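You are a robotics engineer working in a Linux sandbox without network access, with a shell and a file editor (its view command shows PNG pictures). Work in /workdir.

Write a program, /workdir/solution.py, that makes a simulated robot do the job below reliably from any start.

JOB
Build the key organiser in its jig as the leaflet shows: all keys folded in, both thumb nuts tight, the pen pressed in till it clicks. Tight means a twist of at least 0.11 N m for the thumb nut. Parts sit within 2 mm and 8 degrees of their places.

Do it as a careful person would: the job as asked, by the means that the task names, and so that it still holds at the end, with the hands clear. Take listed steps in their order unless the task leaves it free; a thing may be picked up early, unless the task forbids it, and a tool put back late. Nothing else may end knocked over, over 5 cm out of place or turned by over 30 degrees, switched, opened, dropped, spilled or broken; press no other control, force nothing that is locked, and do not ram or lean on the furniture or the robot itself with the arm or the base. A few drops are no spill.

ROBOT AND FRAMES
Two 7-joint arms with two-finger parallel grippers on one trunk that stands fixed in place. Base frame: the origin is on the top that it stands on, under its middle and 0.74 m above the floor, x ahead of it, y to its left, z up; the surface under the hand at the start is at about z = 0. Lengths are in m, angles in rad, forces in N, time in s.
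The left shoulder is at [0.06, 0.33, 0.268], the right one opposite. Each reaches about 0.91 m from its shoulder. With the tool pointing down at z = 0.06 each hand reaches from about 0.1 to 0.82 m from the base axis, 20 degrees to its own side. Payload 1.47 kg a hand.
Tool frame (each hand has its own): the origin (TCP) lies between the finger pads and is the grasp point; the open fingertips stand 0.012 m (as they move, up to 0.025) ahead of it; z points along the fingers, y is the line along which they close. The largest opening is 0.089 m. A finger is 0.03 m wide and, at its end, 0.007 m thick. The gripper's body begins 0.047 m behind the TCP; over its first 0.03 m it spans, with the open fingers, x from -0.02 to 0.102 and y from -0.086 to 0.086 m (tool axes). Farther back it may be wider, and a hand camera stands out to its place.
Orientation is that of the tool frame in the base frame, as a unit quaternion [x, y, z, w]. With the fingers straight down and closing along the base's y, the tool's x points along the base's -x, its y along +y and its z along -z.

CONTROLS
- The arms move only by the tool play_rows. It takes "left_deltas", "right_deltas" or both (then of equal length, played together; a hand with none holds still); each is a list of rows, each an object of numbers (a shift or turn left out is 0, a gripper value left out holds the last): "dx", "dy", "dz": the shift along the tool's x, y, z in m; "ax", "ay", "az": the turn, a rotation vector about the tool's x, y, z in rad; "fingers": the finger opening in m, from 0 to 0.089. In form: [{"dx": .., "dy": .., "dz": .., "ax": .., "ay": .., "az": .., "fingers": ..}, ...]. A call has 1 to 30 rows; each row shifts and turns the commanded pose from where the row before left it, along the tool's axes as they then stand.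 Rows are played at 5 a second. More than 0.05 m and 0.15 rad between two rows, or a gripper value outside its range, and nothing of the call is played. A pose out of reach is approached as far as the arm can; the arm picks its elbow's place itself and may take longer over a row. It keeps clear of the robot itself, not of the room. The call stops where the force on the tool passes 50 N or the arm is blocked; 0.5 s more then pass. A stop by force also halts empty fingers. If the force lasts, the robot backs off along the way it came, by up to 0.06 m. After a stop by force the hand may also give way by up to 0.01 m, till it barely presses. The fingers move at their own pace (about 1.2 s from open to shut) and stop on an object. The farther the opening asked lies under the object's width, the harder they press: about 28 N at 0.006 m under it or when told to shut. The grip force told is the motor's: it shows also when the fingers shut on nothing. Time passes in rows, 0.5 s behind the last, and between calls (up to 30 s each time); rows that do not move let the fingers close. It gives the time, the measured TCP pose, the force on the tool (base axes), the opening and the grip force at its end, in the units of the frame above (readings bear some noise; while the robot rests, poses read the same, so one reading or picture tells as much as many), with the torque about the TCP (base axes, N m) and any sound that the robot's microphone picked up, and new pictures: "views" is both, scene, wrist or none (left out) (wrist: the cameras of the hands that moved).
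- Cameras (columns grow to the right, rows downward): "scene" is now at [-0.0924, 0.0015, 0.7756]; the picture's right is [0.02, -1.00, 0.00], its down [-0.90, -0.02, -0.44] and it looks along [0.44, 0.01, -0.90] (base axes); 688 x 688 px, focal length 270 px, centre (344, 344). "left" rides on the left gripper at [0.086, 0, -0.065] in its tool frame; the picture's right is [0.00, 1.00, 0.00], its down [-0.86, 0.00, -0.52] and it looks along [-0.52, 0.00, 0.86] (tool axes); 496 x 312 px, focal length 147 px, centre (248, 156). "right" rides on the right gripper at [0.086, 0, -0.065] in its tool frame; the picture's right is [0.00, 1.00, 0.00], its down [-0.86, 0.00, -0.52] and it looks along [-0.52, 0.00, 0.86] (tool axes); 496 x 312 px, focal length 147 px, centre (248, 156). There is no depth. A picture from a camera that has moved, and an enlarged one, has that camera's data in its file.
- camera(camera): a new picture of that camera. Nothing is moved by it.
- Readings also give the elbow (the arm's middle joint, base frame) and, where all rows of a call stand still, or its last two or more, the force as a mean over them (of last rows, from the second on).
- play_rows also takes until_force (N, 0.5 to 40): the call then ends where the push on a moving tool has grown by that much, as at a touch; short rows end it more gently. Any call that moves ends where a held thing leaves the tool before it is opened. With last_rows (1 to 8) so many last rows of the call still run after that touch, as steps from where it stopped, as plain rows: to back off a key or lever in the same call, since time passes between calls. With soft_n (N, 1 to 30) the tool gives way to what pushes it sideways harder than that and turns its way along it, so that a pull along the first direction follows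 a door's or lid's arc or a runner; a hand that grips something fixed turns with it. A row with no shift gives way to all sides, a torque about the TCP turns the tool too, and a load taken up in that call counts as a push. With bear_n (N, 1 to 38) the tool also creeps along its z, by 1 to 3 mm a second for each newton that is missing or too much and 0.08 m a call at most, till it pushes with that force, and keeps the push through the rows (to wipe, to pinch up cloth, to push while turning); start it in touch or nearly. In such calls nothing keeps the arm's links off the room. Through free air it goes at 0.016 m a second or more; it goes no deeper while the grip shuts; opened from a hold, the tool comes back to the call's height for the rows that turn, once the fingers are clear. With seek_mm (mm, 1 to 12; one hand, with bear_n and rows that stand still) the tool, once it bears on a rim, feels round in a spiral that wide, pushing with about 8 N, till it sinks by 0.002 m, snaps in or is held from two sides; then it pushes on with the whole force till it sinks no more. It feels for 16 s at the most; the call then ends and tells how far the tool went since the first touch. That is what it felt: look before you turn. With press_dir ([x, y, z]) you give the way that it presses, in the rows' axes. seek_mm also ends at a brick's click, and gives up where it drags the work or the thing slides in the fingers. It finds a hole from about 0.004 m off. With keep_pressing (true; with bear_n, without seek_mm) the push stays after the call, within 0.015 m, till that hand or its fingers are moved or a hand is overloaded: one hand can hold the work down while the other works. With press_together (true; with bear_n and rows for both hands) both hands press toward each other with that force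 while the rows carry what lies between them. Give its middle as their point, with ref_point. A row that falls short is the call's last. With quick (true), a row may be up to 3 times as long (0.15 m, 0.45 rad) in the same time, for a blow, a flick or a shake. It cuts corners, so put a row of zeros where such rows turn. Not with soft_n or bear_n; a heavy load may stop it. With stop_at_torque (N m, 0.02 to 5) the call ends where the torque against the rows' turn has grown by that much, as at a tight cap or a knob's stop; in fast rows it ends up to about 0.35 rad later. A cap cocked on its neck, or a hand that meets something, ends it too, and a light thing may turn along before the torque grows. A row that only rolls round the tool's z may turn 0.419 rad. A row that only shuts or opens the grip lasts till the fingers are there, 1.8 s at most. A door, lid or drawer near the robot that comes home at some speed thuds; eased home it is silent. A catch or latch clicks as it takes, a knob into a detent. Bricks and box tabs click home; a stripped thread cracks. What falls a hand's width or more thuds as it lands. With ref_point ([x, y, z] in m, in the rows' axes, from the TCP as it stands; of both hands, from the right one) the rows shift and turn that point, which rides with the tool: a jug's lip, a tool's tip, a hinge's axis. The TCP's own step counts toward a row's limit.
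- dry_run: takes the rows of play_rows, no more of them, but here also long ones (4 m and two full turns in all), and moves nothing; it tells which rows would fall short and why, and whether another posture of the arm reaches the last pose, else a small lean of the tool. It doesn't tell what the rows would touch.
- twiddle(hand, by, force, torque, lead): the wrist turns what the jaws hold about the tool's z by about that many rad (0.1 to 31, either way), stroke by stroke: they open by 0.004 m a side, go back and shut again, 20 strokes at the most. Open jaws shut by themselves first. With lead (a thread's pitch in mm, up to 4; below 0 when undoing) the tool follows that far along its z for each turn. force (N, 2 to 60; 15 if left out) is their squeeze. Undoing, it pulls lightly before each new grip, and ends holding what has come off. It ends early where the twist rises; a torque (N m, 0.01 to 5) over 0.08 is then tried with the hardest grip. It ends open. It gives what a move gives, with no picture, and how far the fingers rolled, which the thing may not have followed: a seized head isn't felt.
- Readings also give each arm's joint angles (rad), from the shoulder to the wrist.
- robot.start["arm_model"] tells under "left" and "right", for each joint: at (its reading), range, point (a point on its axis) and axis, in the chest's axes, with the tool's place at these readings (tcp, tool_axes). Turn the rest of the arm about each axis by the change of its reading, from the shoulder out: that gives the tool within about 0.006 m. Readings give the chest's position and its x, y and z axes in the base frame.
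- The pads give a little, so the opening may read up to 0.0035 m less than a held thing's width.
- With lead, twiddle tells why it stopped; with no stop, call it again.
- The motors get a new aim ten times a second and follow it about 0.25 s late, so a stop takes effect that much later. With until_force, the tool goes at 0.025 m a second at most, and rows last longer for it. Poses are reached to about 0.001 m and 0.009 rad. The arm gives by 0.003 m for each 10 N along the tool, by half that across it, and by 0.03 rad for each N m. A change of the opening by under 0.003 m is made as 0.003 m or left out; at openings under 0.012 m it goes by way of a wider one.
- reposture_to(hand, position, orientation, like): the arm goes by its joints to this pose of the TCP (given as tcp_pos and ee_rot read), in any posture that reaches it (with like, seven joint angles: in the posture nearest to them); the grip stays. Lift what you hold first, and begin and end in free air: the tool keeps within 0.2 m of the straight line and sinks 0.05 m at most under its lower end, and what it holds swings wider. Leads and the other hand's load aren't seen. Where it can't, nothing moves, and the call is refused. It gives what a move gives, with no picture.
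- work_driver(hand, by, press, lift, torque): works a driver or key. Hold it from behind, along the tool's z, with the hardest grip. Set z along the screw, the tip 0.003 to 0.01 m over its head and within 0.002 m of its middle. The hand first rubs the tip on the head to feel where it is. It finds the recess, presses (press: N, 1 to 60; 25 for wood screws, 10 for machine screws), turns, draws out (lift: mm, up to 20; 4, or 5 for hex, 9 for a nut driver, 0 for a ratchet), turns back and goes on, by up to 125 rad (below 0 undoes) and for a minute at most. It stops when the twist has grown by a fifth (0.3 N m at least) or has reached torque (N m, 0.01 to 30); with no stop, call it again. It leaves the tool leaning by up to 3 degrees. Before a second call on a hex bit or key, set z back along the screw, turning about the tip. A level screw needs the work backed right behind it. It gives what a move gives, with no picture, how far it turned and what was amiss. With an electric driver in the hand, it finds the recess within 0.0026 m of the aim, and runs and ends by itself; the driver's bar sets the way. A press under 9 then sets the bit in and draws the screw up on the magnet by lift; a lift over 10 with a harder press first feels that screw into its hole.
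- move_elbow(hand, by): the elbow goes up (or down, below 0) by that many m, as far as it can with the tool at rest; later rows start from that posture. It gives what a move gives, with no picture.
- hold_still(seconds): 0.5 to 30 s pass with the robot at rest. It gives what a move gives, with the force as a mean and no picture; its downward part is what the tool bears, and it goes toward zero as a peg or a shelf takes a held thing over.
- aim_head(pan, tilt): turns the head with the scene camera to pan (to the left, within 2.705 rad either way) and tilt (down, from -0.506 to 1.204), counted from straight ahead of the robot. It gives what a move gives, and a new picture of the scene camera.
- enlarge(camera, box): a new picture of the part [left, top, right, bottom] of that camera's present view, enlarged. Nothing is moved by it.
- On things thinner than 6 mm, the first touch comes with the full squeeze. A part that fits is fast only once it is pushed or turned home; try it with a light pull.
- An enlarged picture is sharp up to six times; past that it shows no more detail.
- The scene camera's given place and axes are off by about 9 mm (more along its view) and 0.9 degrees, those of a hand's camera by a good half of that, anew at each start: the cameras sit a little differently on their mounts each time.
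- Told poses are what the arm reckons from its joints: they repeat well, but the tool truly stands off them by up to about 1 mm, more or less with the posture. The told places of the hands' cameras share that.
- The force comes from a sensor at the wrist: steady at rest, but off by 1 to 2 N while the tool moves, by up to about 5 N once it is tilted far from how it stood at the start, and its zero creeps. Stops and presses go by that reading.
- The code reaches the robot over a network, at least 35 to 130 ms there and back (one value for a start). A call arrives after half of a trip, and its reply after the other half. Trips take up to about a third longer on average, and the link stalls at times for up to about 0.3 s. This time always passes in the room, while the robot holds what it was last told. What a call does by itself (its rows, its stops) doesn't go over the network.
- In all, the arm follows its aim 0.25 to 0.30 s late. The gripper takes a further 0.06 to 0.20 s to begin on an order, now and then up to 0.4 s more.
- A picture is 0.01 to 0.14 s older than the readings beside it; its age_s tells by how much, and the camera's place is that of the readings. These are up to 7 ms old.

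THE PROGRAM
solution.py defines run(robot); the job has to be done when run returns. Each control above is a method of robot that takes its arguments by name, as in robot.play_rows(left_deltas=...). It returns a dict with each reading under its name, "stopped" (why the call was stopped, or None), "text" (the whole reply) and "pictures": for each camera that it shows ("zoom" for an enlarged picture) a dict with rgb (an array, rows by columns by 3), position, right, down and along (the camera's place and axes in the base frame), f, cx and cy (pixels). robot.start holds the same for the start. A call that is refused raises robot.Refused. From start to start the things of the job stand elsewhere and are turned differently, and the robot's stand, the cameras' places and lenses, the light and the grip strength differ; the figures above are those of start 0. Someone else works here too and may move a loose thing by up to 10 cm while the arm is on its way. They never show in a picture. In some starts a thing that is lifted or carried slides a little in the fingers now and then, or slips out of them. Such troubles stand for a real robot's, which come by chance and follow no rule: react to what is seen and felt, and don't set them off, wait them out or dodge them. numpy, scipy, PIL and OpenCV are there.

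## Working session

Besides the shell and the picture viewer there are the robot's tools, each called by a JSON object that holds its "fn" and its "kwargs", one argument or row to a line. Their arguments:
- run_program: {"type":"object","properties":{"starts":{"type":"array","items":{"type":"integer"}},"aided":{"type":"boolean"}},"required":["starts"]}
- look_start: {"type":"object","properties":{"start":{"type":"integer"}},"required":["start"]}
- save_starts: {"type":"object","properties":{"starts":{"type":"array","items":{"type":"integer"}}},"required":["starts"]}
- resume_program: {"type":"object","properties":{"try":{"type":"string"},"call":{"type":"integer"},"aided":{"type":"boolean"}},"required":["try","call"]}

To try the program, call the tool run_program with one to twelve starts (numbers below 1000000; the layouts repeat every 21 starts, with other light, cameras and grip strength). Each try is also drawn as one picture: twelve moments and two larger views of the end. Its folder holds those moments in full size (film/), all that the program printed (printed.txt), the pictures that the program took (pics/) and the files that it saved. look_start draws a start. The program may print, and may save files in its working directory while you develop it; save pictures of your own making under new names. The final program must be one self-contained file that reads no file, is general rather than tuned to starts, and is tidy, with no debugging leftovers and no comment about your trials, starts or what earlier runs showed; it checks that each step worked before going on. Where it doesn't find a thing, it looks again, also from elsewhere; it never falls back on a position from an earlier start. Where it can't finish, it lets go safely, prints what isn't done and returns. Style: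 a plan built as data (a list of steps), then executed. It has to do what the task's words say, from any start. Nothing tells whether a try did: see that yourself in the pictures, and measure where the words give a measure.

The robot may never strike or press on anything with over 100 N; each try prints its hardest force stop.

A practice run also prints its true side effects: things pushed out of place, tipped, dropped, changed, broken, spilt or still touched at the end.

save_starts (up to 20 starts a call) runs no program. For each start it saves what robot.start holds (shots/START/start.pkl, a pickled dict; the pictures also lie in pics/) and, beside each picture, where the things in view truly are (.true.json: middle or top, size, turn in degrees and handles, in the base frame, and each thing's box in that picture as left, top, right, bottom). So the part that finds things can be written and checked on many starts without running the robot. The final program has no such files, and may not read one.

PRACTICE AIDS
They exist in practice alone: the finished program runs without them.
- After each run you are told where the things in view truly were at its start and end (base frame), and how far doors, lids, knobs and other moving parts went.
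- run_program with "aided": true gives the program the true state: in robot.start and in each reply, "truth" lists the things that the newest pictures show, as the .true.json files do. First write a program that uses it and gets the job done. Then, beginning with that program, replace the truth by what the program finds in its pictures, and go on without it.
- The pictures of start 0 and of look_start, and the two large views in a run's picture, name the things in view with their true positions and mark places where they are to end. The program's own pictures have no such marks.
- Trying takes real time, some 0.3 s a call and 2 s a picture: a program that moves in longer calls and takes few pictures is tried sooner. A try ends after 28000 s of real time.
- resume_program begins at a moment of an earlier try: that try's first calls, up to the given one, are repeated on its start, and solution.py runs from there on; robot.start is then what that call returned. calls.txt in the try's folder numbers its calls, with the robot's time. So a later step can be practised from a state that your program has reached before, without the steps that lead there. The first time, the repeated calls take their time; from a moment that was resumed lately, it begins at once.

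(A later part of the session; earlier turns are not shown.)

```bash
cd /workdir && cat src/e_chain.py src/f_arm.py src/g_motion.py
```

```text
# ---------------------------------------------------------------- arm kinematics

class Chain:
    """One arm's joints, with balls that stand for its links. Postures come in batches, seven angles each."""

    def __init__(self, model, chest):
        self.rest = np.array(model["at"])
        self.low, self.high = np.array(model["range"]).T
        self.points = apply(chest, model["point"])
        self.axes = unit(np.array(model["axis"]) @ chest[:3, :3].T)
        self.skews = np.cross(np.eye(3), self.axes[:, None])
        self.tcp = chest @ pose(model["tcp"], Rotation.from_matrix(np.transpose(model["tool_axes"])).as_matrix())
        self.shoulder = self.points[1]
        elbow, wrist, flange = self.points[[3, 5, 6]]
        balls = [(0, self.shoulder * (1, 1, 0.15), 0.065), (0, self.shoulder * (1, 1, 0.55), 0.06),
                 (0, self.shoulder, 0.06), (1, (self.shoulder + self.points[2]) / 2, 0.06), (2, elbow, 0.08),
                 (3, (elbow + wrist) / 2, 0.06), (4, wrist, 0.055),
                 (5, flange - 0.09 * self.tcp[:3, 2], 0.05), (5, flange - 0.02 * self.tcp[:3, 2], 0.045)]
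        balls += [(6, apply(self.tcp, place), radius) for place, radius in (
            ((0, 0, -0.1), 0.045), ((0.08, 0, -0.07), 0.035), ((0, 0.045, -0.045), 0.03),
            ((0, -0.045, -0.045), 0.03), ((0, 0, 0), 0.028))]
        self.owners, self.centres, self.radii = (np.array(column) for column in zip(*balls))

    def links(self, joints):
        """How each link is displaced from where it stood at the start."""
        angles = (joints - self.rest)[..., None, None]
        moves = np.tile(np.eye(4), angles.shape[:-2] + (1, 1))
        moves[..., :3, :3] += np.sin(angles) * self.skews + (1 - np.cos(angles)) * (self.skews @ self.skews)
        moves[..., :3, 3] = self.points - (moves[..., :3, :3] @ self.points[..., None])[..., 0]
        for k in range(1, 7):
            moves[..., k, :, :] = moves[..., k - 1, :, :] @ moves[..., k, :, :]
        return moves

    def tool(self, joints):
        return self.links(joints)[..., 6, :, :] @ self.tcp

    def balls(self, joints):
        moves = self.links(joints)[..., self.owners, :, :]
        return (moves[..., :3, :3] @ self.centres[..., None])[..., 0] + moves[..., :3, 3]

    def seeds(self, goals, twist):
        """Elbow-up postures near the goals, with the third joint at twist."""
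        joints = np.tile((0, -0.3, twist, 2.1, 0, 1.3, 0.0), (len(goals), 1))
        have, want = self.tool(joints[0])[:3, 3] - self.shoulder, goals[:, :3, 3] - self.shoulder
        joints[:, 0] = (np.arctan2(want[:, 1], want[:, 0]) - math.atan2(have[1], have[0])) * self.axes[0, 2]
        rest = self.tool(joints)[:, :3, :3].transpose(0, 2, 1) @ goals[:, :3, :3]
        roll = np.arctan2(rest[:, 1, 0] - rest[:, 0, 1], rest[:, 0, 0] + rest[:, 1, 1])
        joints[:, 6] = roll * np.sign(self.axes[6] @ self.tcp[:3, 2])
        return joints

    def solve(self, goals, joints, rounds=14):
        """Postures that reach the goals from these seeds with the third joint held, and which of them do."""
        joints = np.array(joints, float)
        for _ in range(rounds):
            moves = self.links(joints)
            tool = moves[:, 6] @ self.tcp
            axes = (moves[..., :3, :3] @ self.axes[..., None])[..., 0]
            points = (moves[..., :3, :3] @ self.points[..., None])[..., 0] + moves[..., :3, 3]
            slopes = np.concatenate([np.cross(axes, tool[:, None, :3, 3] - points), 0.2 * axes], 2)
            slopes[:, 2] = 0
            miss = np.c_[goals[:, :3, 3] - tool[:, :3, 3],
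                         0.1 * np.cross(tool[:, :3, :3], goals[:, :3, :3], axis=1).sum(2)]
            normal = slopes @ slopes.transpose(0, 2, 1) + 1e-5 * np.eye(7)
            step = np.linalg.solve(normal, slopes @ miss[..., None])[..., 0]
            joints += step / np.maximum(np.abs(step).max(1, keepdims=True) / 0.4, 1)
        joints[:, 6] = (joints[:, 6] + math.pi) % (2 * math.pi) - math.pi
        return joints, (np.linalg.norm(miss, axis=1) < 1 * MM) & (self.margins(joints).min(1) > 0.03)

    def margins(self, joints):
        return np.minimum(joints - self.low, self.high - joints)

    def own_room(self, balls):
        """The least room between the wrist or hand and the arm's own foot and upper arm."""
        gaps = np.linalg.norm(balls[..., :4, None, :] - balls[..., None, 6:, :], axis=-1)
        return (gaps - self.radii[:4, None] - self.radii[6:]).min((-1, -2))

    def room(self, balls, others):
        """The least room between this arm's moving links and some of the other arm's balls."""
        gaps = np.linalg.norm(balls[..., 3:, None, :] - others, axis=-1)
        return (gaps - self.radii[3:, None] - self.radii[:len(others)]).min((-1, -2))


# ---------------------------------------------------------------- the robot's arms and their cameras

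class Trouble(Exception):
    """Something did not go as planned; the step may be tried again."""


class Dropped(Exception):
    """A part has left the fingers; its frame is where that was noticed."""

    def __init__(self, thing):
        super().__init__(f"the {thing.kind.name} slipped out of the fingers")
        self.thing = thing


def quaternion(frame):
    return Rotation.from_matrix(frame[:3, :3]).as_quat().tolist()


def camera_of(picture):
    axes = np.c_[picture["right"], picture["down"], picture["along"]]
    return pose(picture["position"], Rotation.from_matrix(axes).as_matrix())


class Arm:
    """One arm: its newest readings, the pose that it was last told, and its camera."""

    def __init__(self, robot, name, arms):
        self.robot, self.name, self.arms = robot, name, arms
        start = robot.start
        chest = pose(start["chest position"], np.transpose(start["chest axes"]))
        self.chain = Chain(start["arm_model"][name], chest)
        self.read(start)
        self.aim = self.tool
        picture = start["pictures"][name]
        self.mount = self.told_mount = inverse(self.tool) @ camera_of(picture)
        self.lens = picture["f"], (picture["cx"], picture["cy"])
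        self.size = np.array(picture["rgb"].shape[1::-1])
        self.held = None

    @property
    def other(self):
        return next(arm for arm in self.arms if arm is not self)

    def read(self, reply):
        def reading(what):
            return np.array(reply[f"{self.name}_{what}"])
        self.tool = pose(reading("tcp_pos"), Rotation.from_quat(reading("ee_rot")).as_matrix())
        self.joints, self.gap = reading("joint angles"), float(reading("finger_gap"))
        self.force, self.torque = reading("ft_force"), reading("ft_torque")

    def call(self, control, **arguments):
        try:
            reply = getattr(self.robot, control)(**arguments)
        except self.robot.Refused as refusal:
            raise Trouble(f"{control} was refused: {refusal}") from None
        for arm in self.arms:
            arm.read(reply)
        if reply["stopped"] or control == "twiddle":
            self.aim = self.tool
        for arm in self.arms:
            if arm.held:
                arm.held.frame = arm.tool @ arm.held.grip
                if arm.gap < 0.3 * arm.held.width:
                    thing, arm.held = arm.held, None
                    raise Dropped(thing)
        return reply

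    def rows(self, goals, stride=0.03, swing=0.12):
        """Rows that lead the commanded pose along straight lines through the goals."""
        rows, at = [], self.aim
        for goal in goals:
            shift, spin = goal[:3, 3] - at[:3, 3], rotvec(at[:3, :3].T @ goal[:3, :3])
            count = max(1, math.ceil(np.linalg.norm(shift) / stride), math.ceil(np.linalg.norm(spin) / swing))
            for k in range(count):
                local = (at[:3, :3] @ turn(spin, k / count)).T @ shift
                rows.append(dict(zip(("dx", "dy", "dz", "ax", "ay", "az"), (np.r_[local, spin] / count).tolist())))
            at = goal
        return rows

    def play(self, rows, **options):
        return self.call("play_rows", **{f"{self.name}_deltas": rows}, **options)

    def move(self, *goals, gap=None, stride=0.03, **options):
        """Moves along straight lines; tells why the move was stopped, if it was."""
        rows = self.rows(goals, stride)
        if gap is not None:
            rows[0]["fingers"] = float(gap)
        self.aim = goals[-1]
        for first in range(0, len(rows), 30):
            stopped = self.play(rows[first:first + 30], **options)["stopped"]
            if stopped:
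                return stopped
        return None

    def reach(self, goal, **options):
        """Moves to goal through free air and trims what the arm falls short by: the trim."""
        trim = np.zeros(3)
        for _ in range(3):
            stopped = self.move(shifted(goal, trim), **options)
            miss = goal[:3, 3] - self.tool[:3, 3]
            if stopped or np.linalg.norm(miss) > 4 * MM:
                raise Trouble(f"the {self.name} hand did not get to its goal: {stopped}")
            if np.linalg.norm(miss[:2]) < 0.45 * MM:
                break
            trim += miss * (1, 1, 0)
        return trim

    def feel(self, goal, force):
        """Moves slowly to goal or till something is touched, and tells if that happened."""
        return bool(self.move(goal, stride=3 * MM, until_force=force))

    def can_move(self, *goals):
        rows = self.rows(goals, stride=0.2, swing=0.6)
        return "short" not in self.robot.dry_run(**{f"{self.name}_deltas": rows})["text"]

    def grip(self, gap):
        self.play([{"fingers": float(gap)}])

    def let_go(self, gap):
        thing, self.held = self.held, None
        self.grip(gap)
        return thing

    def swing_to(self, goal, joints):
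        """Moves by the joints."""
        self.aim = self.tool
        stopped = self.call("reposture_to", hand=self.name, position=goal[:3, 3].tolist(),
                            orientation=quaternion(goal), like=joints.tolist())["stopped"]
        if stopped:
            raise Trouble(f"the {self.name} arm was stopped on its way: {stopped}")
        self.aim = goal

    def screens(self, tool, gap):
        return [(shape, tool) for shape in (fingers(gap), linkage(gap), PALM)]

    def sight(self, tool, gap=None):
        """What the camera would take in from this pose of the tool, as a view without a picture."""
        return View(np.empty((*self.size[::-1], 0)), tool @ self.mount, *self.lens,
                    self.screens(tool, self.gap if gap is None else gap))

    def snap(self, points, zoom=None):
        """An enlarged picture of the points: a single one, or as many joined as that zoom needs."""
        pixels = self.sight(self.tool).project(points)[0].clip(0, self.size)
        low, high = pixels.min(0) - 3, pixels.max(0) + 3
        units = self.size // math.gcd(*self.size.tolist())
        wanted = ((high - low) / self.size).max() if zoom is None else 1 / zoom
        tile = units * math.ceil(np.clip(wanted, 1 / 6, 1) * self.size[0] / units[0])
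        counts = np.clip(np.ceil((high - low) / tile - 0.15), 1, self.size // tile).astype(int)
        corner = np.clip(np.round((low + high - counts * tile) / 2), 0, self.size - counts * tile).astype(int)
        tiles = [[self.robot.enlarge(camera=self.name, box=np.r_[first, first + tile].tolist())["pictures"]["zoom"]
                  for first in corner + tile * [(column, row) for column in range(counts[0])]]
                 for row in range(counts[1])]
        first = tiles[0][0]
        tool = pose(self.tool[:3, 3], camera_of(first)[:3, :3] @ self.told_mount[:3, :3].T)
        view = View(np.vstack([np.hstack([picture["rgb"] for picture in row]) for row in tiles]), tool @ self.mount,
                    first["f"], (first["cx"], first["cy"]), self.screens(tool, self.gap))
        view.tool = tool
        return view

    def remount(self, change, views):
        """Corrects the camera's place on the tool, also in views that it has taken."""
        self.mount = change @ self.mount
        for view in views:
            view.camera = view.tool @ self.mount


# ---------------------------------------------------------------- choosing postures and ways

TRAVEL_FLOOR = 65 * MM
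TWISTS = (0.0, 0.6, -0.6, 1.1, -1.1)
HAND_POINTS = np.vstack([oblong(44, 2 * half, x=0) @ np.eye(2, 3) + (0, 0, z)
                         for half, z in ((30, 25), (55, 15), (87, -40))] + [BULK.points / MM]) * MM


def down_at(position, yaw):
    """The tool pointing down; at a yaw of zero its camera is on the robot's side."""
    return level(position, yaw) @ FINGERS_DOWN


def hoisted(tool, thing=None):
    """The tool raised, if need be, till the hand and what it holds are above the travel floor."""
    points = HAND_POINTS if thing is None else np.vstack([HAND_POINTS, apply(thing.grip, thing.shape.points)])
    return shifted(tool, Z * max(TRAVEL_FLOOR + 2 * MM - apply(tool, points)[:, 2].min(), 0))


def shortfall(room, wanted):
    return np.maximum(wanted - room, 0) / wanted


class Mover:
    """Plans and makes the arms' long moves, clear of the leaflet, the room's sides and each other."""

    def __init__(self, arms):
        self.arms = arms
        self.standing = []
        self.sides = [-0.45, 0.45]

    def rooms(self, arm, joints):
        """For each posture, the room above the travel floor, to what stands tall, to itself and to the sides."""
        tools, balls, radii = arm.chain.tool(joints), arm.chain.balls(joints), arm.chain.radii
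        points = HAND_POINTS
        if arm.held:
            points = np.vstack([points, apply(arm.held.grip, arm.held.shape.points[::3])])
        points = points @ tools[..., :3, :3].swapaxes(-1, -2) + tools[..., None, :3, 3]
        tall = np.ones(joints.shape[:-1])
        for thing in self.standing:
            back = inverse(thing.frame)
            tall = np.minimum(tall, thing.shape.distance(apply(back, points)).min(-1))
            tall = np.minimum(tall, (thing.shape.distance(apply(back, balls)) - radii)[..., 3:9].min(-1))
        foot = arm.other.chain.balls(arm.other.joints)[:3]
        wide = np.minimum(balls[..., 1] - self.sides[0], self.sides[1] - balls[..., 1]) - radii
        return np.stack([points[..., 2].min(-1) - TRAVEL_FLOOR, tall - 20 * MM,
                         np.minimum(arm.chain.own_room(balls), arm.chain.room(balls, foot)),
                         wide[..., 3:].min(-1)], -1)

    def postures(self, arm, goals):
        """For chains of goals (n by steps by 4 by 4), the best postures along each, and their costs."""
        count, steps = goals.shape[:2]
        chain = arm.chain
        goals = np.tile(goals, (len(TWISTS), 1, 1, 1))
        joints = np.vstack([chain.seeds(goals[:count, 0], twist) for twist in TWISTS])
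        cost, found = 0.4 * np.abs(joints[:, 2]), []
        for step in range(steps):
            joints, reached = chain.solve(goals[:, step], joints, 8 if step else 14)
            _, tall, own, wide = self.rooms(arm, joints).T
            strain = (shortfall(chain.margins(joints), np.array([0.3, 0.3, 0.3, 0.15, 0.3, 0.3, 0.7])) ** 2).sum(1)
            strain += shortfall(joints[:, 5], 0.3) + 2 * shortfall(own, 40 * MM) ** 2 + 30 * np.maximum(-wide, 0)
            cost += strain / steps + np.where(reached & (own > 0) & (tall > -16 * MM) & (wide > -50 * MM), 0, np.inf)
            if found:
                cost[np.abs(joints - found[-1]).max(1) > 1.2] = np.inf
            found.append(joints)
        cost = (cost + 0.03 * np.abs(found[0] - arm.joints).max(1)).reshape(-1, count)
        best = cost.argmin(0) * count + np.arange(count)
        return np.stack(found, 1)[best], cost.min(0)

    def way(self, arm, end):
        """Postures to pass on the way to end, the last being end itself, and samples of the whole way."""
        chain, begin = arm.chain, arm.joints
        floor = np.minimum(self.rooms(arm, np.array([begin, end])).min(0), 0) - 4 * MM
        middles = np.array([begin + share * (end - begin) for share in (0.5, 0.15, 0.85)])
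        detours = sorted(itertools.product((0, -0.07, -0.14, 0.07), (0, 0.05, 0.11, 0.2)), key=np.linalg.norm)
        ways = [[end]]
        for ahead, up in detours[1:]:
            vias, reached = chain.solve(np.array([shifted(tool, (ahead, 0, up)) for tool in chain.tool(middles)]), middles)
            ways += [[via, end] for via in vias[reached]] + [[vias[1], vias[2], end]] * int(reached[1:].all())
        for stops in ways:
            samples = np.vstack([np.linspace(a, b, 16) for a, b in zip([begin] + stops, stops)])
            if (self.rooms(arm, samples) >= floor).all():
                return stops, samples
        raise Trouble(f"no clear way for the {arm.name} arm")

    def make_way(self, arm, passing):
        """Parks the other arm where it leaves room for these postures of this one."""
        other, swept = arm.other, arm.chain.balls(passing)
        if arm.chain.room(swept, other.chain.balls(other.joints)).min() > 45 * MM:
            return
        shoulder = other.chain.shoulder
        bearings = np.sign(shoulder[1]) * np.array([-15, 0, 20, 45, 70]) * DEG
        spots = np.array([[down_at((shoulder[0] + reach * math.cos(bearing), shoulder[1] + reach * math.sin(bearing), z),
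                                   bearing + yaw)]
                          for bearing in bearings for reach, z in ((0.3, 0.3), (0.27, 0.42))
                          for yaw in (math.pi, 2, -2)])
        joints, costs = self.postures(other, spots)
        rooms = np.array([arm.chain.room(swept, balls).min() for balls in other.chain.balls(joints[:, 0])])
        costs += 4 * shortfall(rooms, 0.1) + np.where(rooms > 10 * MM, 0, np.inf)
        here = arm.chain.balls(arm.joints)
        for best in np.argsort(costs)[:min(6, np.isfinite(costs).sum())]:
            stops, samples = self.way(other, joints[best, 0])
            if other.chain.room(other.chain.balls(samples), here).min() > 0:
                return self.follow(other, stops, spots[best, 0])
        raise Trouble(f"the {other.name} arm cannot make way")

    def follow(self, arm, stops, goal):
        for joints in stops[:-1]:
            arm.swing_to(arm.chain.tool(joints), joints)
        arm.swing_to(goal, stops[-1])

    def rise(self, arm):
        """Takes the hand straight up to the travel floor."""
        goal = hoisted(arm.aim, arm.held)
        if goal[2, 3] > arm.aim[2, 3] + 4 * MM:
            arm.move(goal)

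    def travel(self, arm, goal, postures):
        """Takes the tool to goal in the first of the postures; the others are those that it will need there."""
        self.rise(arm)
        self.rise(arm.other)
        stops, samples = self.way(arm, postures[0])
        self.make_way(arm, np.vstack([samples, postures]))
        self.follow(arm, stops, goal)

    def go_to_best(self, options, costs=0.0, arms=None):
        """Travels to the first goal of the cheapest chain of goals that an arm can follow: the arm and its index."""
        options, choices, arms = np.array(options), [], arms or self.arms
        for arm, extra in zip(arms, np.broadcast_to(costs, (len(arms), len(options)))):
            joints, strains = self.postures(arm, options)
            choices += [(cost, index, arm, joints[index]) for index, cost in enumerate(strains + extra) if cost < np.inf]
        trouble = Trouble("the place is out of reach")
        for _, index, arm, joints in sorted(choices, key=lambda choice: choice[0])[:5]:
            try:
                self.travel(arm, options[index, 0], joints)
                if len(joints) == 1 or arm.can_move(*options[index, 1:]):
                    return arm, index
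            except Trouble as newest:
                trouble = newest
        raise trouble
```

```bash
cd /workdir && cat src/h_scene.py src/i_holds.py
```

```text
# ---------------------------------------------------------------- what stands where

POSSIBLE, LIKELY, CONFIRMED = 1.35, 1.85, 1.7
FIELD = 0.17
BRASS_SET = (A_POST_SCALE, A_BRASS_KEY, A_LINER, A_RING)
STEEL_SET = (A_STEEL_KEY, A_PEN_SCALE, A_NUT, A_PEN)
BASE_IN_JIG = slid(z=13 * MM)


def span(a, b):
    return np.linalg.norm(np.subtract(a[:2], b[:2]))


def box_round(shape, frame, margin):
    low, high = shape.points.min(0) - margin, shape.points.max(0) + margin
    return apply(frame, list(itertools.product(*zip(low, high))))


class Scene:
    """Finds the fixtures and the parts with the hands' cameras and keeps track of them."""

    def __init__(self, arms, mover, kinds):
        self.arms, self.mover = arms, mover
        self.wanted = Counter(kinds)
        self.jig = self.base = None
        self.boards, self.loose, self.built, self.ghosts = [], [], [], []
        self.homes, self.hints = {}, {}

    def solids(self, but=None):
        """Everything on the table that is known, as shapes with their frames."""
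        things = [self.jig] + self.boards + self.built + [each for each in self.loose if each.merit > 1.6]
        return [(thing.shape, thing.frame) for thing in things if thing is not but]

    def screens(self, but=None):
        """The parts that may hide another one."""
        held = [arm.held for arm in self.arms if arm.held]
        things = self.built + held + [each for each in self.loose if each.merit > LIKELY]
        return [(thing.shape, thing.frame) for thing in things if thing is not but]

    def survey(self):
        """Finds the fixtures, measures both cameras' mounts and takes stock of the parts."""
        self.find_fixtures()
        views = []
        for arm, board in zip(self.arms, self.boards):
            views.append(self.views_of(board.centre, [arm]))
            self.calibrate(arm, board, views[-1])
        liners = [max([thing.merit for thing in spot(A_LINER, pair, board.centre, FIELD)], default=0)
                  for board, pair in zip(self.boards, views)]
        for index, (board, pair) in enumerate(zip(self.boards, views)):
            brass = index == np.argmax(liners)
            board.shape, kinds = (BRASS_BOARD, BRASS_SET) if brass else (STEEL_BOARD, STEEL_SET)
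            self.homes.update(dict.fromkeys(kinds, board))
            self.take_stock(board.centre, kinds, pair)

    def overviews(self, x, y, yaw):
        """A wide picture from high up by either hand, the left one at y and the right one opposite."""
        for arm in sorted(self.arms, key=lambda each: -abs(each.tool[1, 3])):
            side = np.sign(arm.chain.shoulder[1])
            self.mover.go_to_best([[down_at((x, side * y, 0.33), side * yaw)]], arms=[arm])
        return [arm.snap(np.array([(ahead, across, 0) for ahead in (-0.2, 3) for across in (-3, 3)]), 2)
                for arm in self.arms]

    def find_fixtures(self):
        for attempt, station in enumerate(((0.33, 0.2, 0), (0.29, 0.3, 0.3), (0.3, 0.17, -0.3))):
            views = self.overviews(*station)
            if attempt == 0:
                for arm, view in zip(self.arms, views):
                    self.calibrate_roughly(arm, view)
            leaflets = [thing for y in (-0.2, 0.15) for thing in spot_fixtures(A_LEAFLET, views, np.r_[0.55, y, 0], 0.25)]
            self.mover.standing = [thing for thing in sorted(leaflets, key=lambda each: -each.merit)[:1] if thing.merit > 0.55]
            self.boards, jigs = [], []
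            for found, kind, least, most in ((self.boards, A_BOARD, 0.7, 2), (jigs, A_JIG, 0.7, 1)):
                for thing in spot_fixtures(kind, views, np.r_[0.32, -0.05, 0], 0.5):
                    clear = all(span(thing.centre, each.centre) > 0.13 for each in self.boards + self.mover.standing)
                    if clear and thing.merit > least and len(found) < most:
                        found.append(thing)
            if jigs and len(self.boards) == 2 and self.mover.standing:
                break
        if not jigs or len(self.boards) < 2:
            raise Trouble("the jig and the two parts boards were not found")
        self.jig = jigs[0]
        self.boards.sort(key=lambda board: -board.centre[1])
        self.mover.sides = [self.boards[1].centre[1] - 0.34, self.boards[0].centre[1] + 0.34]

    def calibrate_roughly(self, arm, overview):
        """Places the camera by how it sees the fingers."""
        shape = fingers(arm.gap)
        view = arm.snap(apply(arm.tool, shape.edges[:, :3]))
        view.screens, slack = [], np.array([7 * MM] * 3 + [0.3 * DEG] * 3)
        seen = search(shape, black, [view.tool], [view], slack)
        seen = refine(shape, seen, [view], (4, 3, 2, 1.2, 0.8, 0.6), prior=view.tool, slack=slack)
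        arm.remount(inverse(seen) @ view.tool, [view, overview])
        arm.finger_view = view, shape

    def calibrate(self, arm, board, views):
        """Places the camera so that it sees the fingers where they are and the board alike from two sides."""
        board.frame = max([board] + spot_fixtures(A_BOARD, views, board.centre, 0.08), key=lambda each: each.merit
                          + (each is not board)).frame
        close, shape = arm.finger_view
        for _ in range(2):
            sightings = [(close, shape, refine(shape, close.tool, [close], (1.5, 0.8, 0.6)), True)]
            for view in views:
                frame = search(BOARD, grey, [board.frame], [view], np.array([4 * MM] * 3 + [DEG] * 3), (3, 1.8, 1.2), 120)
                frame = refine(BOARD, frame, [view], (1.5, 0.8, 0.6))
                if support(BOARD, frame, [view])[0] > 0.6 and span(frame[:3, 3], board.frame[:3, 3]) < 10 * MM:
                    sightings.append((view, BOARD, frame, False))
            arm.remount(calibration(sightings), views + [close])
        frame = refine(BOARD, board.frame, views, (3, 1.5, 0.8, 0.6), slack=FLAT)
        board.frame = level(np.r_[frame[:2, 3], TABLE], yaw_of(frame) + math.pi * (frame[0, 1] < 0))

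    def views_of(self, centre, arms=None):
        """Pictures of the field round centre from two sides."""
        yaws, views = np.arange(12) * 30 * DEG, []
        goals = [[down_at(np.r_[centre[:2], 0.235] - 0.01 * turn(Z, yaw)[:, 0], yaw)] for yaw in yaws]
        costs = behind = 9.0 * (centre[0] - 0.11 * np.cos(yaws) > 0.5)
        for _ in range(2):
            arm, index = self.mover.go_to_best(goals, costs, arms)
            likeness_of_yaw = np.cos(yaws - yaws[index])
            costs = behind + 9 * (likeness_of_yaw > 0.1) + 0.5 * likeness_of_yaw
            views.append(arm.snap(np.c_[circle(FIELD) + centre[:2], np.zeros(24)], 3))
        return views

    def take_stock(self, centre, kinds, views):
        """Renews what is known of the things of these kinds in the field round centre."""
        kinds = [kind for kind in kinds if self.wanted[kind]]
        kept = [thing for thing in self.loose if thing.kind not in kinds or span(thing.centre, centre) > FIELD]
        built = [(thing.shape, thing.frame) for thing in self.built]
        found = [thing for kind in kinds for thing in spot(kind, views, centre, FIELD, built) if thing.merit > POSSIBLE]
        self.loose = []
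        for thing in sorted(kept + found, key=lambda each: -each.merit - 0.3 * (each in kept)):
            rivals = [each for each in self.loose + self.built
                      if thing.merit < LIKELY or each.shape is thing.shape or each.kind.paint is thing.kind.paint]
            rivals += [each for each in self.ghosts if each.kind is thing.kind and thing.merit < LIKELY]
            if (sum(each.kind is thing.kind for each in self.loose) < self.wanted[thing.kind]
                    and all(thing.overlaps(each) < 0.6 for each in rivals)):
                self.loose.append(thing)

    def places_to_look(self, first):
        """Some places, then the whole table in the order of its distance from the first of them."""
        ys = np.arange(self.mover.sides[0] + 0.2, self.mover.sides[1] - 0.1, 0.2)
        return first + sorted((np.array([x, y, 0]) for x in (0.2, 0.38) for y in ys), key=lambda at: span(at, first[0]))

    def find(self, kind):
        """A loose thing of this kind; where none is known well, the hands look for one."""
        home = self.homes[kind]
        first = [self.hints.pop(kind)] if kind in self.hints else []
        least = LIKELY
        for place in self.places_to_look(first + [home.centre]):
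            things = [thing for thing in self.loose if thing.kind is kind and thing.merit > least]
            if things:
                return max(things, key=lambda thing: min(thing.merit, 2) + 10 * thing.centre[2])
            least = POSSIBLE
            kinds = [each for each in self.homes if self.homes[each] is home] if span(place, home.centre) < 0.12 else [kind]
            try:
                self.take_stock(place, kinds, self.views_of(place))
            except Trouble as trouble:
                print(f"could not look round {place[:2].round(2)}: {trouble}")
        raise Trouble(f"no {kind.name} is to be seen")

    def lose(self, thing):
        """Notes that a thing is no longer where it was, so that it is sought round there."""
        self.loose = [each for each in self.loose if each is not thing]
        self.hints[thing.kind] = thing.centre

    def confirm(self, arm, thing):
        """Renews a loose thing's pose from a close picture."""
        view, others = arm.snap(box_round(thing.shape, thing.frame, 7 * MM), 5), self.screens(thing)
        seen = recognise(thing.kind, thing.frame, [view], 1.5 * NEARLY, others)
        if seen.merit < CONFIRMED:
            self.ghosts.append(thing)
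            self.lose(thing)
            raise Trouble(f"the {thing.kind.name} is not where it was seen")
        pixels, depths = view.project([seen.centre, thing.centre])
        if np.linalg.norm(pixels[0] - pixels[1]) * depths[0] / view.focal < 3 * MM:
            views = [view] + showing(thing.shape, seen.frame, thing.views[-2:])
            sight = unit(seen.centre - view.camera[:3, 3])
            frame = shifted(seen.frame, sight * (sight @ (thing.centre - seen.centre)))
            frame = refine(thing.shape, frame, views, (2, 1.2, 0.8, 0.6), others)
            frame = thing.kind.tidy(rested(thing.kind, frame, views, others))
            if likeness(thing.kind, frame, [view], others) > seen.merit - 0.1:
                seen.frame, seen.views = frame, views
        thing.frame, thing.views, thing.merit = seen.frame, seen.views, seen.merit

    def sight_jig(self, view):
        """Renews the poses of the jig, the posts and all that is built from a close picture, if it shows them."""
        others = self.screens()
        frame = search(JIG, grey, [self.jig.frame], [view], np.array([6 * MM, 6 * MM, MM, 0, 0, 3 * DEG]), (3, 1.8, 1, 0.6))
        frame = refine(JIG, frame, [view], (3, 2, 1.2, 0.8, 0.6), others, level(np.r_[frame[:2, 3], TABLE], yaw_of(frame)),
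                       np.array([30 * MM, 30 * MM, MM, 0.2 * DEG, 0.2 * DEG, 30 * DEG]))
        if support(JIG, frame, [view], others)[0] < 0.4:
            return False
        self.put_jig(frame)
        if self.built:
            slack = np.array([0.6 * MM, 0.6 * MM, 0.2 * MM, 0.1 * DEG, 0.1 * DEG, 0.6 * DEG])
            self.put_base(refine(POSTS, self.base, [view], (4, 2.5, 1.5, 0.8, 0.6), self.screens(self.built[0]), slack=slack))
        return True

    def put_jig(self, frame):
        self.jig.frame = frame
        self.put_base(frame @ BASE_IN_JIG)

    def put_base(self, frame):
        self.base = frame
        for thing in self.built:
            thing.frame = frame @ thing.seat

    def find_jig(self):
        """Looks for a jig that is no longer where it was."""
        for place in self.places_to_look([self.jig.centre]):
            try:
                jigs = spot_fixtures(A_JIG, self.views_of(place), place, FIELD)
            except Trouble:
                continue
            if jigs and jigs[0].merit > 0.8:
                frame = max((jigs[0].frame @ spin for spin in A_JIG.turns), key=lambda each: each[:3, 0] @ self.jig.frame[:3, 0])
                return self.put_jig(frame)
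        raise Trouble("the jig is not to be seen")


# ---------------------------------------------------------------- ways to hold the parts

Hold = namedtuple("Hold", "tool width opening cost fits")
MOST_LEAN, LAYING_LEAN = 52 * DEG, 38 * DEG


@lru_cache(maxsize=None)
def hand(width, opening):
    """The room that the hand takes while its fingers close from opening to width."""
    shape = Shape()
    for side in (1, -1):
        for half, inner, outer, end, corner in ((16, 0.5, 6.9, 0, 2.1), (8, 6.9, 13.9, -6.4, 4.6)):
            outline = [(sign * x, end + z) for sign in (1, -1) for x, z in ((half - corner, 0), (half, -corner), (half, -45))]
            shape.solid([(x, side * (gap / MM / 2 + y), fingertip(gap) / MM + z)
                         for gap in (width, opening) for y in (inner, outer) for x, z in outline])
    return shape.join(linkage(opening), np.eye(4)).join(BULK, np.eye(4))


def holds(width, at, patch, ways, depths, leans=(0,), slides=(0,), cost=0.0, floor=-7.0, spare=13):
    """Holds on two faces that lie width apart, all in mm and degrees.

    The faces' patch is so long and high round the point at. Each way turns the tool about that point, a lean turns
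    it about the line of closing, a slide shifts it sideways, and the fingertips pass the point by a depth.
    The thing can go to its place in a hold only if the fingers end above the floor, a height in its own frame."""
    tip, result = fingertip(width * MM), []
    face = np.array([(u, 0, v) for u in np.linspace(-0.5, 0.5, 9) for v in (-0.5, 0, 0.5)]) * np.insert(patch, 1, 0) * MM
    corners = np.array([(x, y * (width / 2 + 6.9), tip / MM + z) for x, z in ((14, 0), (16, -2), (-14, 0), (-16, -2))
                        for y in (1, -1)]) * MM
    for depth, lean, slide in itertools.product(depths, leans, slides):
        local = FINGERS_DOWN @ spun(Y, lean * DEG) @ slid(slide * MM, 0, depth * MM - tip)
        x, _, z = apply(inverse(local), face).T
        bite = np.minimum(14.5 * MM - np.abs(x), tip - 1.2 * MM - z).max()
        for way in ways if bite > 0.8 * MM else ():
            tool = pose(np.array(at) * MM, way) @ local
            low = apply(tool, corners)[:, 2].min() / MM
            fits = floor is not None and low >= floor and tool[2, 2] < -math.cos(LAYING_LEAN)
            price = cost + 1.5 * shortfall(bite, 2.8 * MM) + abs(slide) / 25 + fits * (abs(lean) / 35 + max(-2.2 - low, 0) / 4)
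            result.append(Hold(tool, width * MM, (width + spare) * MM, price, fits))
    return result


ACROSS, ALONG, ROUND = attitudes([0, 180]), attitudes([90, 270]), attitudes(range(0, 360, 30))
LEANS, ANY_LEAN, SLIDES = (0, 18, -18, 34, -34), range(-180, 180, 10), (0, 5, -5, 10, -10)


def plate_holds(thickness, depths, **options):
    return [hold for x in (0, 14, -14, 28, -28)
            for hold in holds(26, (x, 0, thickness - 1), (28, 2), ACROSS, depths, LEANS, (0, 10, -10), abs(x) / 60, **options)]


KEY_HOLDS = (holds(22, (0, 0, 1.1), (7, 2.2), ACROSS, (3.1, 2.4, 1.7, 1.1), LEANS, SLIDES)
             + holds(7.8, (28, 0, 1.1), (18, 2.2), ACROSS, (3.1, 2.4, 1.7, 1.1), LEANS, (0, 5, -5), cost=1.2))
HOLDS = {
    A_POST_SCALE: plate_holds(6, (2.7, 2.0), floor=2.0) + [
        hold for x in (POST_AT, -POST_AT) for hold in holds(5, (x, 0, 24), (2, 12), ROUND, (10,), LEANS, cost=1.2, spare=17)],
    A_BRASS_KEY: KEY_HOLDS,
    A_STEEL_KEY: KEY_HOLDS,
    A_LINER: plate_holds(2, (3, 2.3, 1.6, 1.05)),
    A_RING: holds(18, (0, 0, 1.5), (2, 3), ROUND, (3.3, 2.4, 1.5), LEANS, SLIDES),
    A_PEN_SCALE: plate_holds(8, (7, 5, 3)),
    A_NUT: (holds(19.6, (0, 0, 2), (2, 8), ROUND, (4.5, 3, 1.5))
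            + holds(19.6, (0, 0, 2), (2, 8), ACROSS, (4, 2.8, 1.6), ANY_LEAN, (0, 4, -4, 8, -8), floor=None)
            + holds(19.6, (0, 0, 2), (2, 8), ROUND, (3,), LEANS, SLIDES, floor=None)
            + holds(12, (0, 0, 0), (10, 10), attitudes(range(0, 360, 90), (0, 0)) @ turn(Y, 90 * DEG) @ turn(Z, 90 * DEG),
                    (4,), LEANS, cost=2, floor=None)),
    A_PEN: (holds(6, (0, 0, 7), (16, 6), ACROSS, (3.8, 2.8), LEANS, (0, 8, -8), floor=2.5, spare=14)
            + holds(62, (0, 0, 0), (1, 1), ALONG, (5, 3.8, 2.8), ANY_LEAN, SLIDES, floor=None, spare=11)),
}


def clearances(shape, tools, solids):
    """The least room between the shape, at each of these poses, and the solids or the table."""
    tools, middle = np.array(tools), np.mean(tools, axis=0)[:3, 3]
    own = shape.points @ tools[:, :3, :3].transpose(0, 2, 1) + tools[:, None, :3, 3]
    room = own[..., 2].min(1) - TABLE
    for solid, frame in solids:
        points = apply(frame, solid.skin)
        points = points[np.linalg.norm(points - middle, axis=1) < 0.11]
        if len(points):
            local = ((points - tools[:, None, :3, 3]) @ tools[:, :3, :3]).astype(np.float32)
            room = np.min([room, shape.distance(local).min(1), solid.distance(apply(inverse(frame), own)).min(1)], axis=0)
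    return room


def laid(thing, grip):
    """The thing's pose on the table, as near upright as a hand that holds it so can set it down.

    Also how far it is then still to fall because the fingers touch first."""
    frame = np.eye(4)
    pointing = inverse(grip)[:3, 2]
    excess = math.acos(np.clip(-pointing[2], -1, 1)) - LAYING_LEAN
    if excess > 0:
        frame = spun(unit(np.cross(pointing, -Z) + 1e-6 * grip[1, :3]), excess)
    own = apply(frame, thing.shape.points)[:, 2].min()
    tips = apply(frame @ inverse(grip), hand(thing.width, thing.width).points)[:, 2].min()
    return shifted(frame, Z * (TABLE - min(own, tips))), max(own - tips, 0)


def second_holds(thing, grip):
    """The holds in which the other hand can take over a thing that one hand has in this grip."""
    first = [(hand(thing.width, thing.width + 11 * MM), slid(z=1) @ inverse(grip))]
    takes = [hold for hold in HOLDS[thing.kind] if hold.fits and hold.cost < 0.3]
    return [hold for hold in takes if clearances(hand(hold.width, hold.opening), [slid(z=1) @ hold.tool], first)[0] > 4 * MM]


FIT, PASS, LAY = "fit", "pass", "lay"
Option = namedtuple("Option", "cost use hold tool on_floor")


def options_for(thing, solids):
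    """The holds that can be taken on a thing where it lies, the best of each direction, and what to do after each."""
    options = []
    usable = [hold for hold in HOLDS[thing.kind] if (thing.frame @ hold.tool)[2, 2] < -math.cos(MOST_LEAN)]
    for size, group in itertools.groupby(usable, lambda hold: (hold.width, hold.opening)):
        group = list(group)
        tools = thing.frame @ np.array([hold.tool for hold in group])
        low, high = (clearances(hand(*size), slid(z=up) @ tools, solids) for up in (0, 3 * MM))
        for hold, tool, room, side_room in zip(group, tools, low, high):
            if room > -0.5 * MM:
                cost = hold.cost + 2 * shortfall(side_room, 2.4 * MM) + (math.acos(min(-tool[2, 2], 1)) / (50 * DEG)) ** 2
                options.append(Option(cost, FIT if hold.fits else LAY, hold, tool, room < 0.8 * MM))
    best = {}
    for option in sorted(options, key=lambda each: each.cost):
        key = option.use, option.hold.width, tuple(option.hold.tool[:3, :3].round(2).ravel() + 0)
        best.setdefault(key, []).append(option)
    return sorted((min((planned(thing, option) for option in same[:1 if same[0].use == FIT else 6]), key=lambda each: each.cost)
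                   for same in best.values()), key=lambda each: each.cost)


def planned(thing, option):
    """Prices what has to follow a hold in which the thing cannot go to its place."""
    if option.use == FIT:
        return option
    thing.width, grip = option.hold.width, inverse(option.hold.tool)
    if thing.kind is A_PEN and second_holds(thing, grip):
        return option._replace(use=PASS, cost=option.cost + 1.5)
    frame, fall = laid(thing, grip)
    return option._replace(cost=option.cost + 4 + (tilt_of(frame) / (25 * DEG)) ** 2 / (1 + tilt_of(frame)) + fall / (3 * MM))
```

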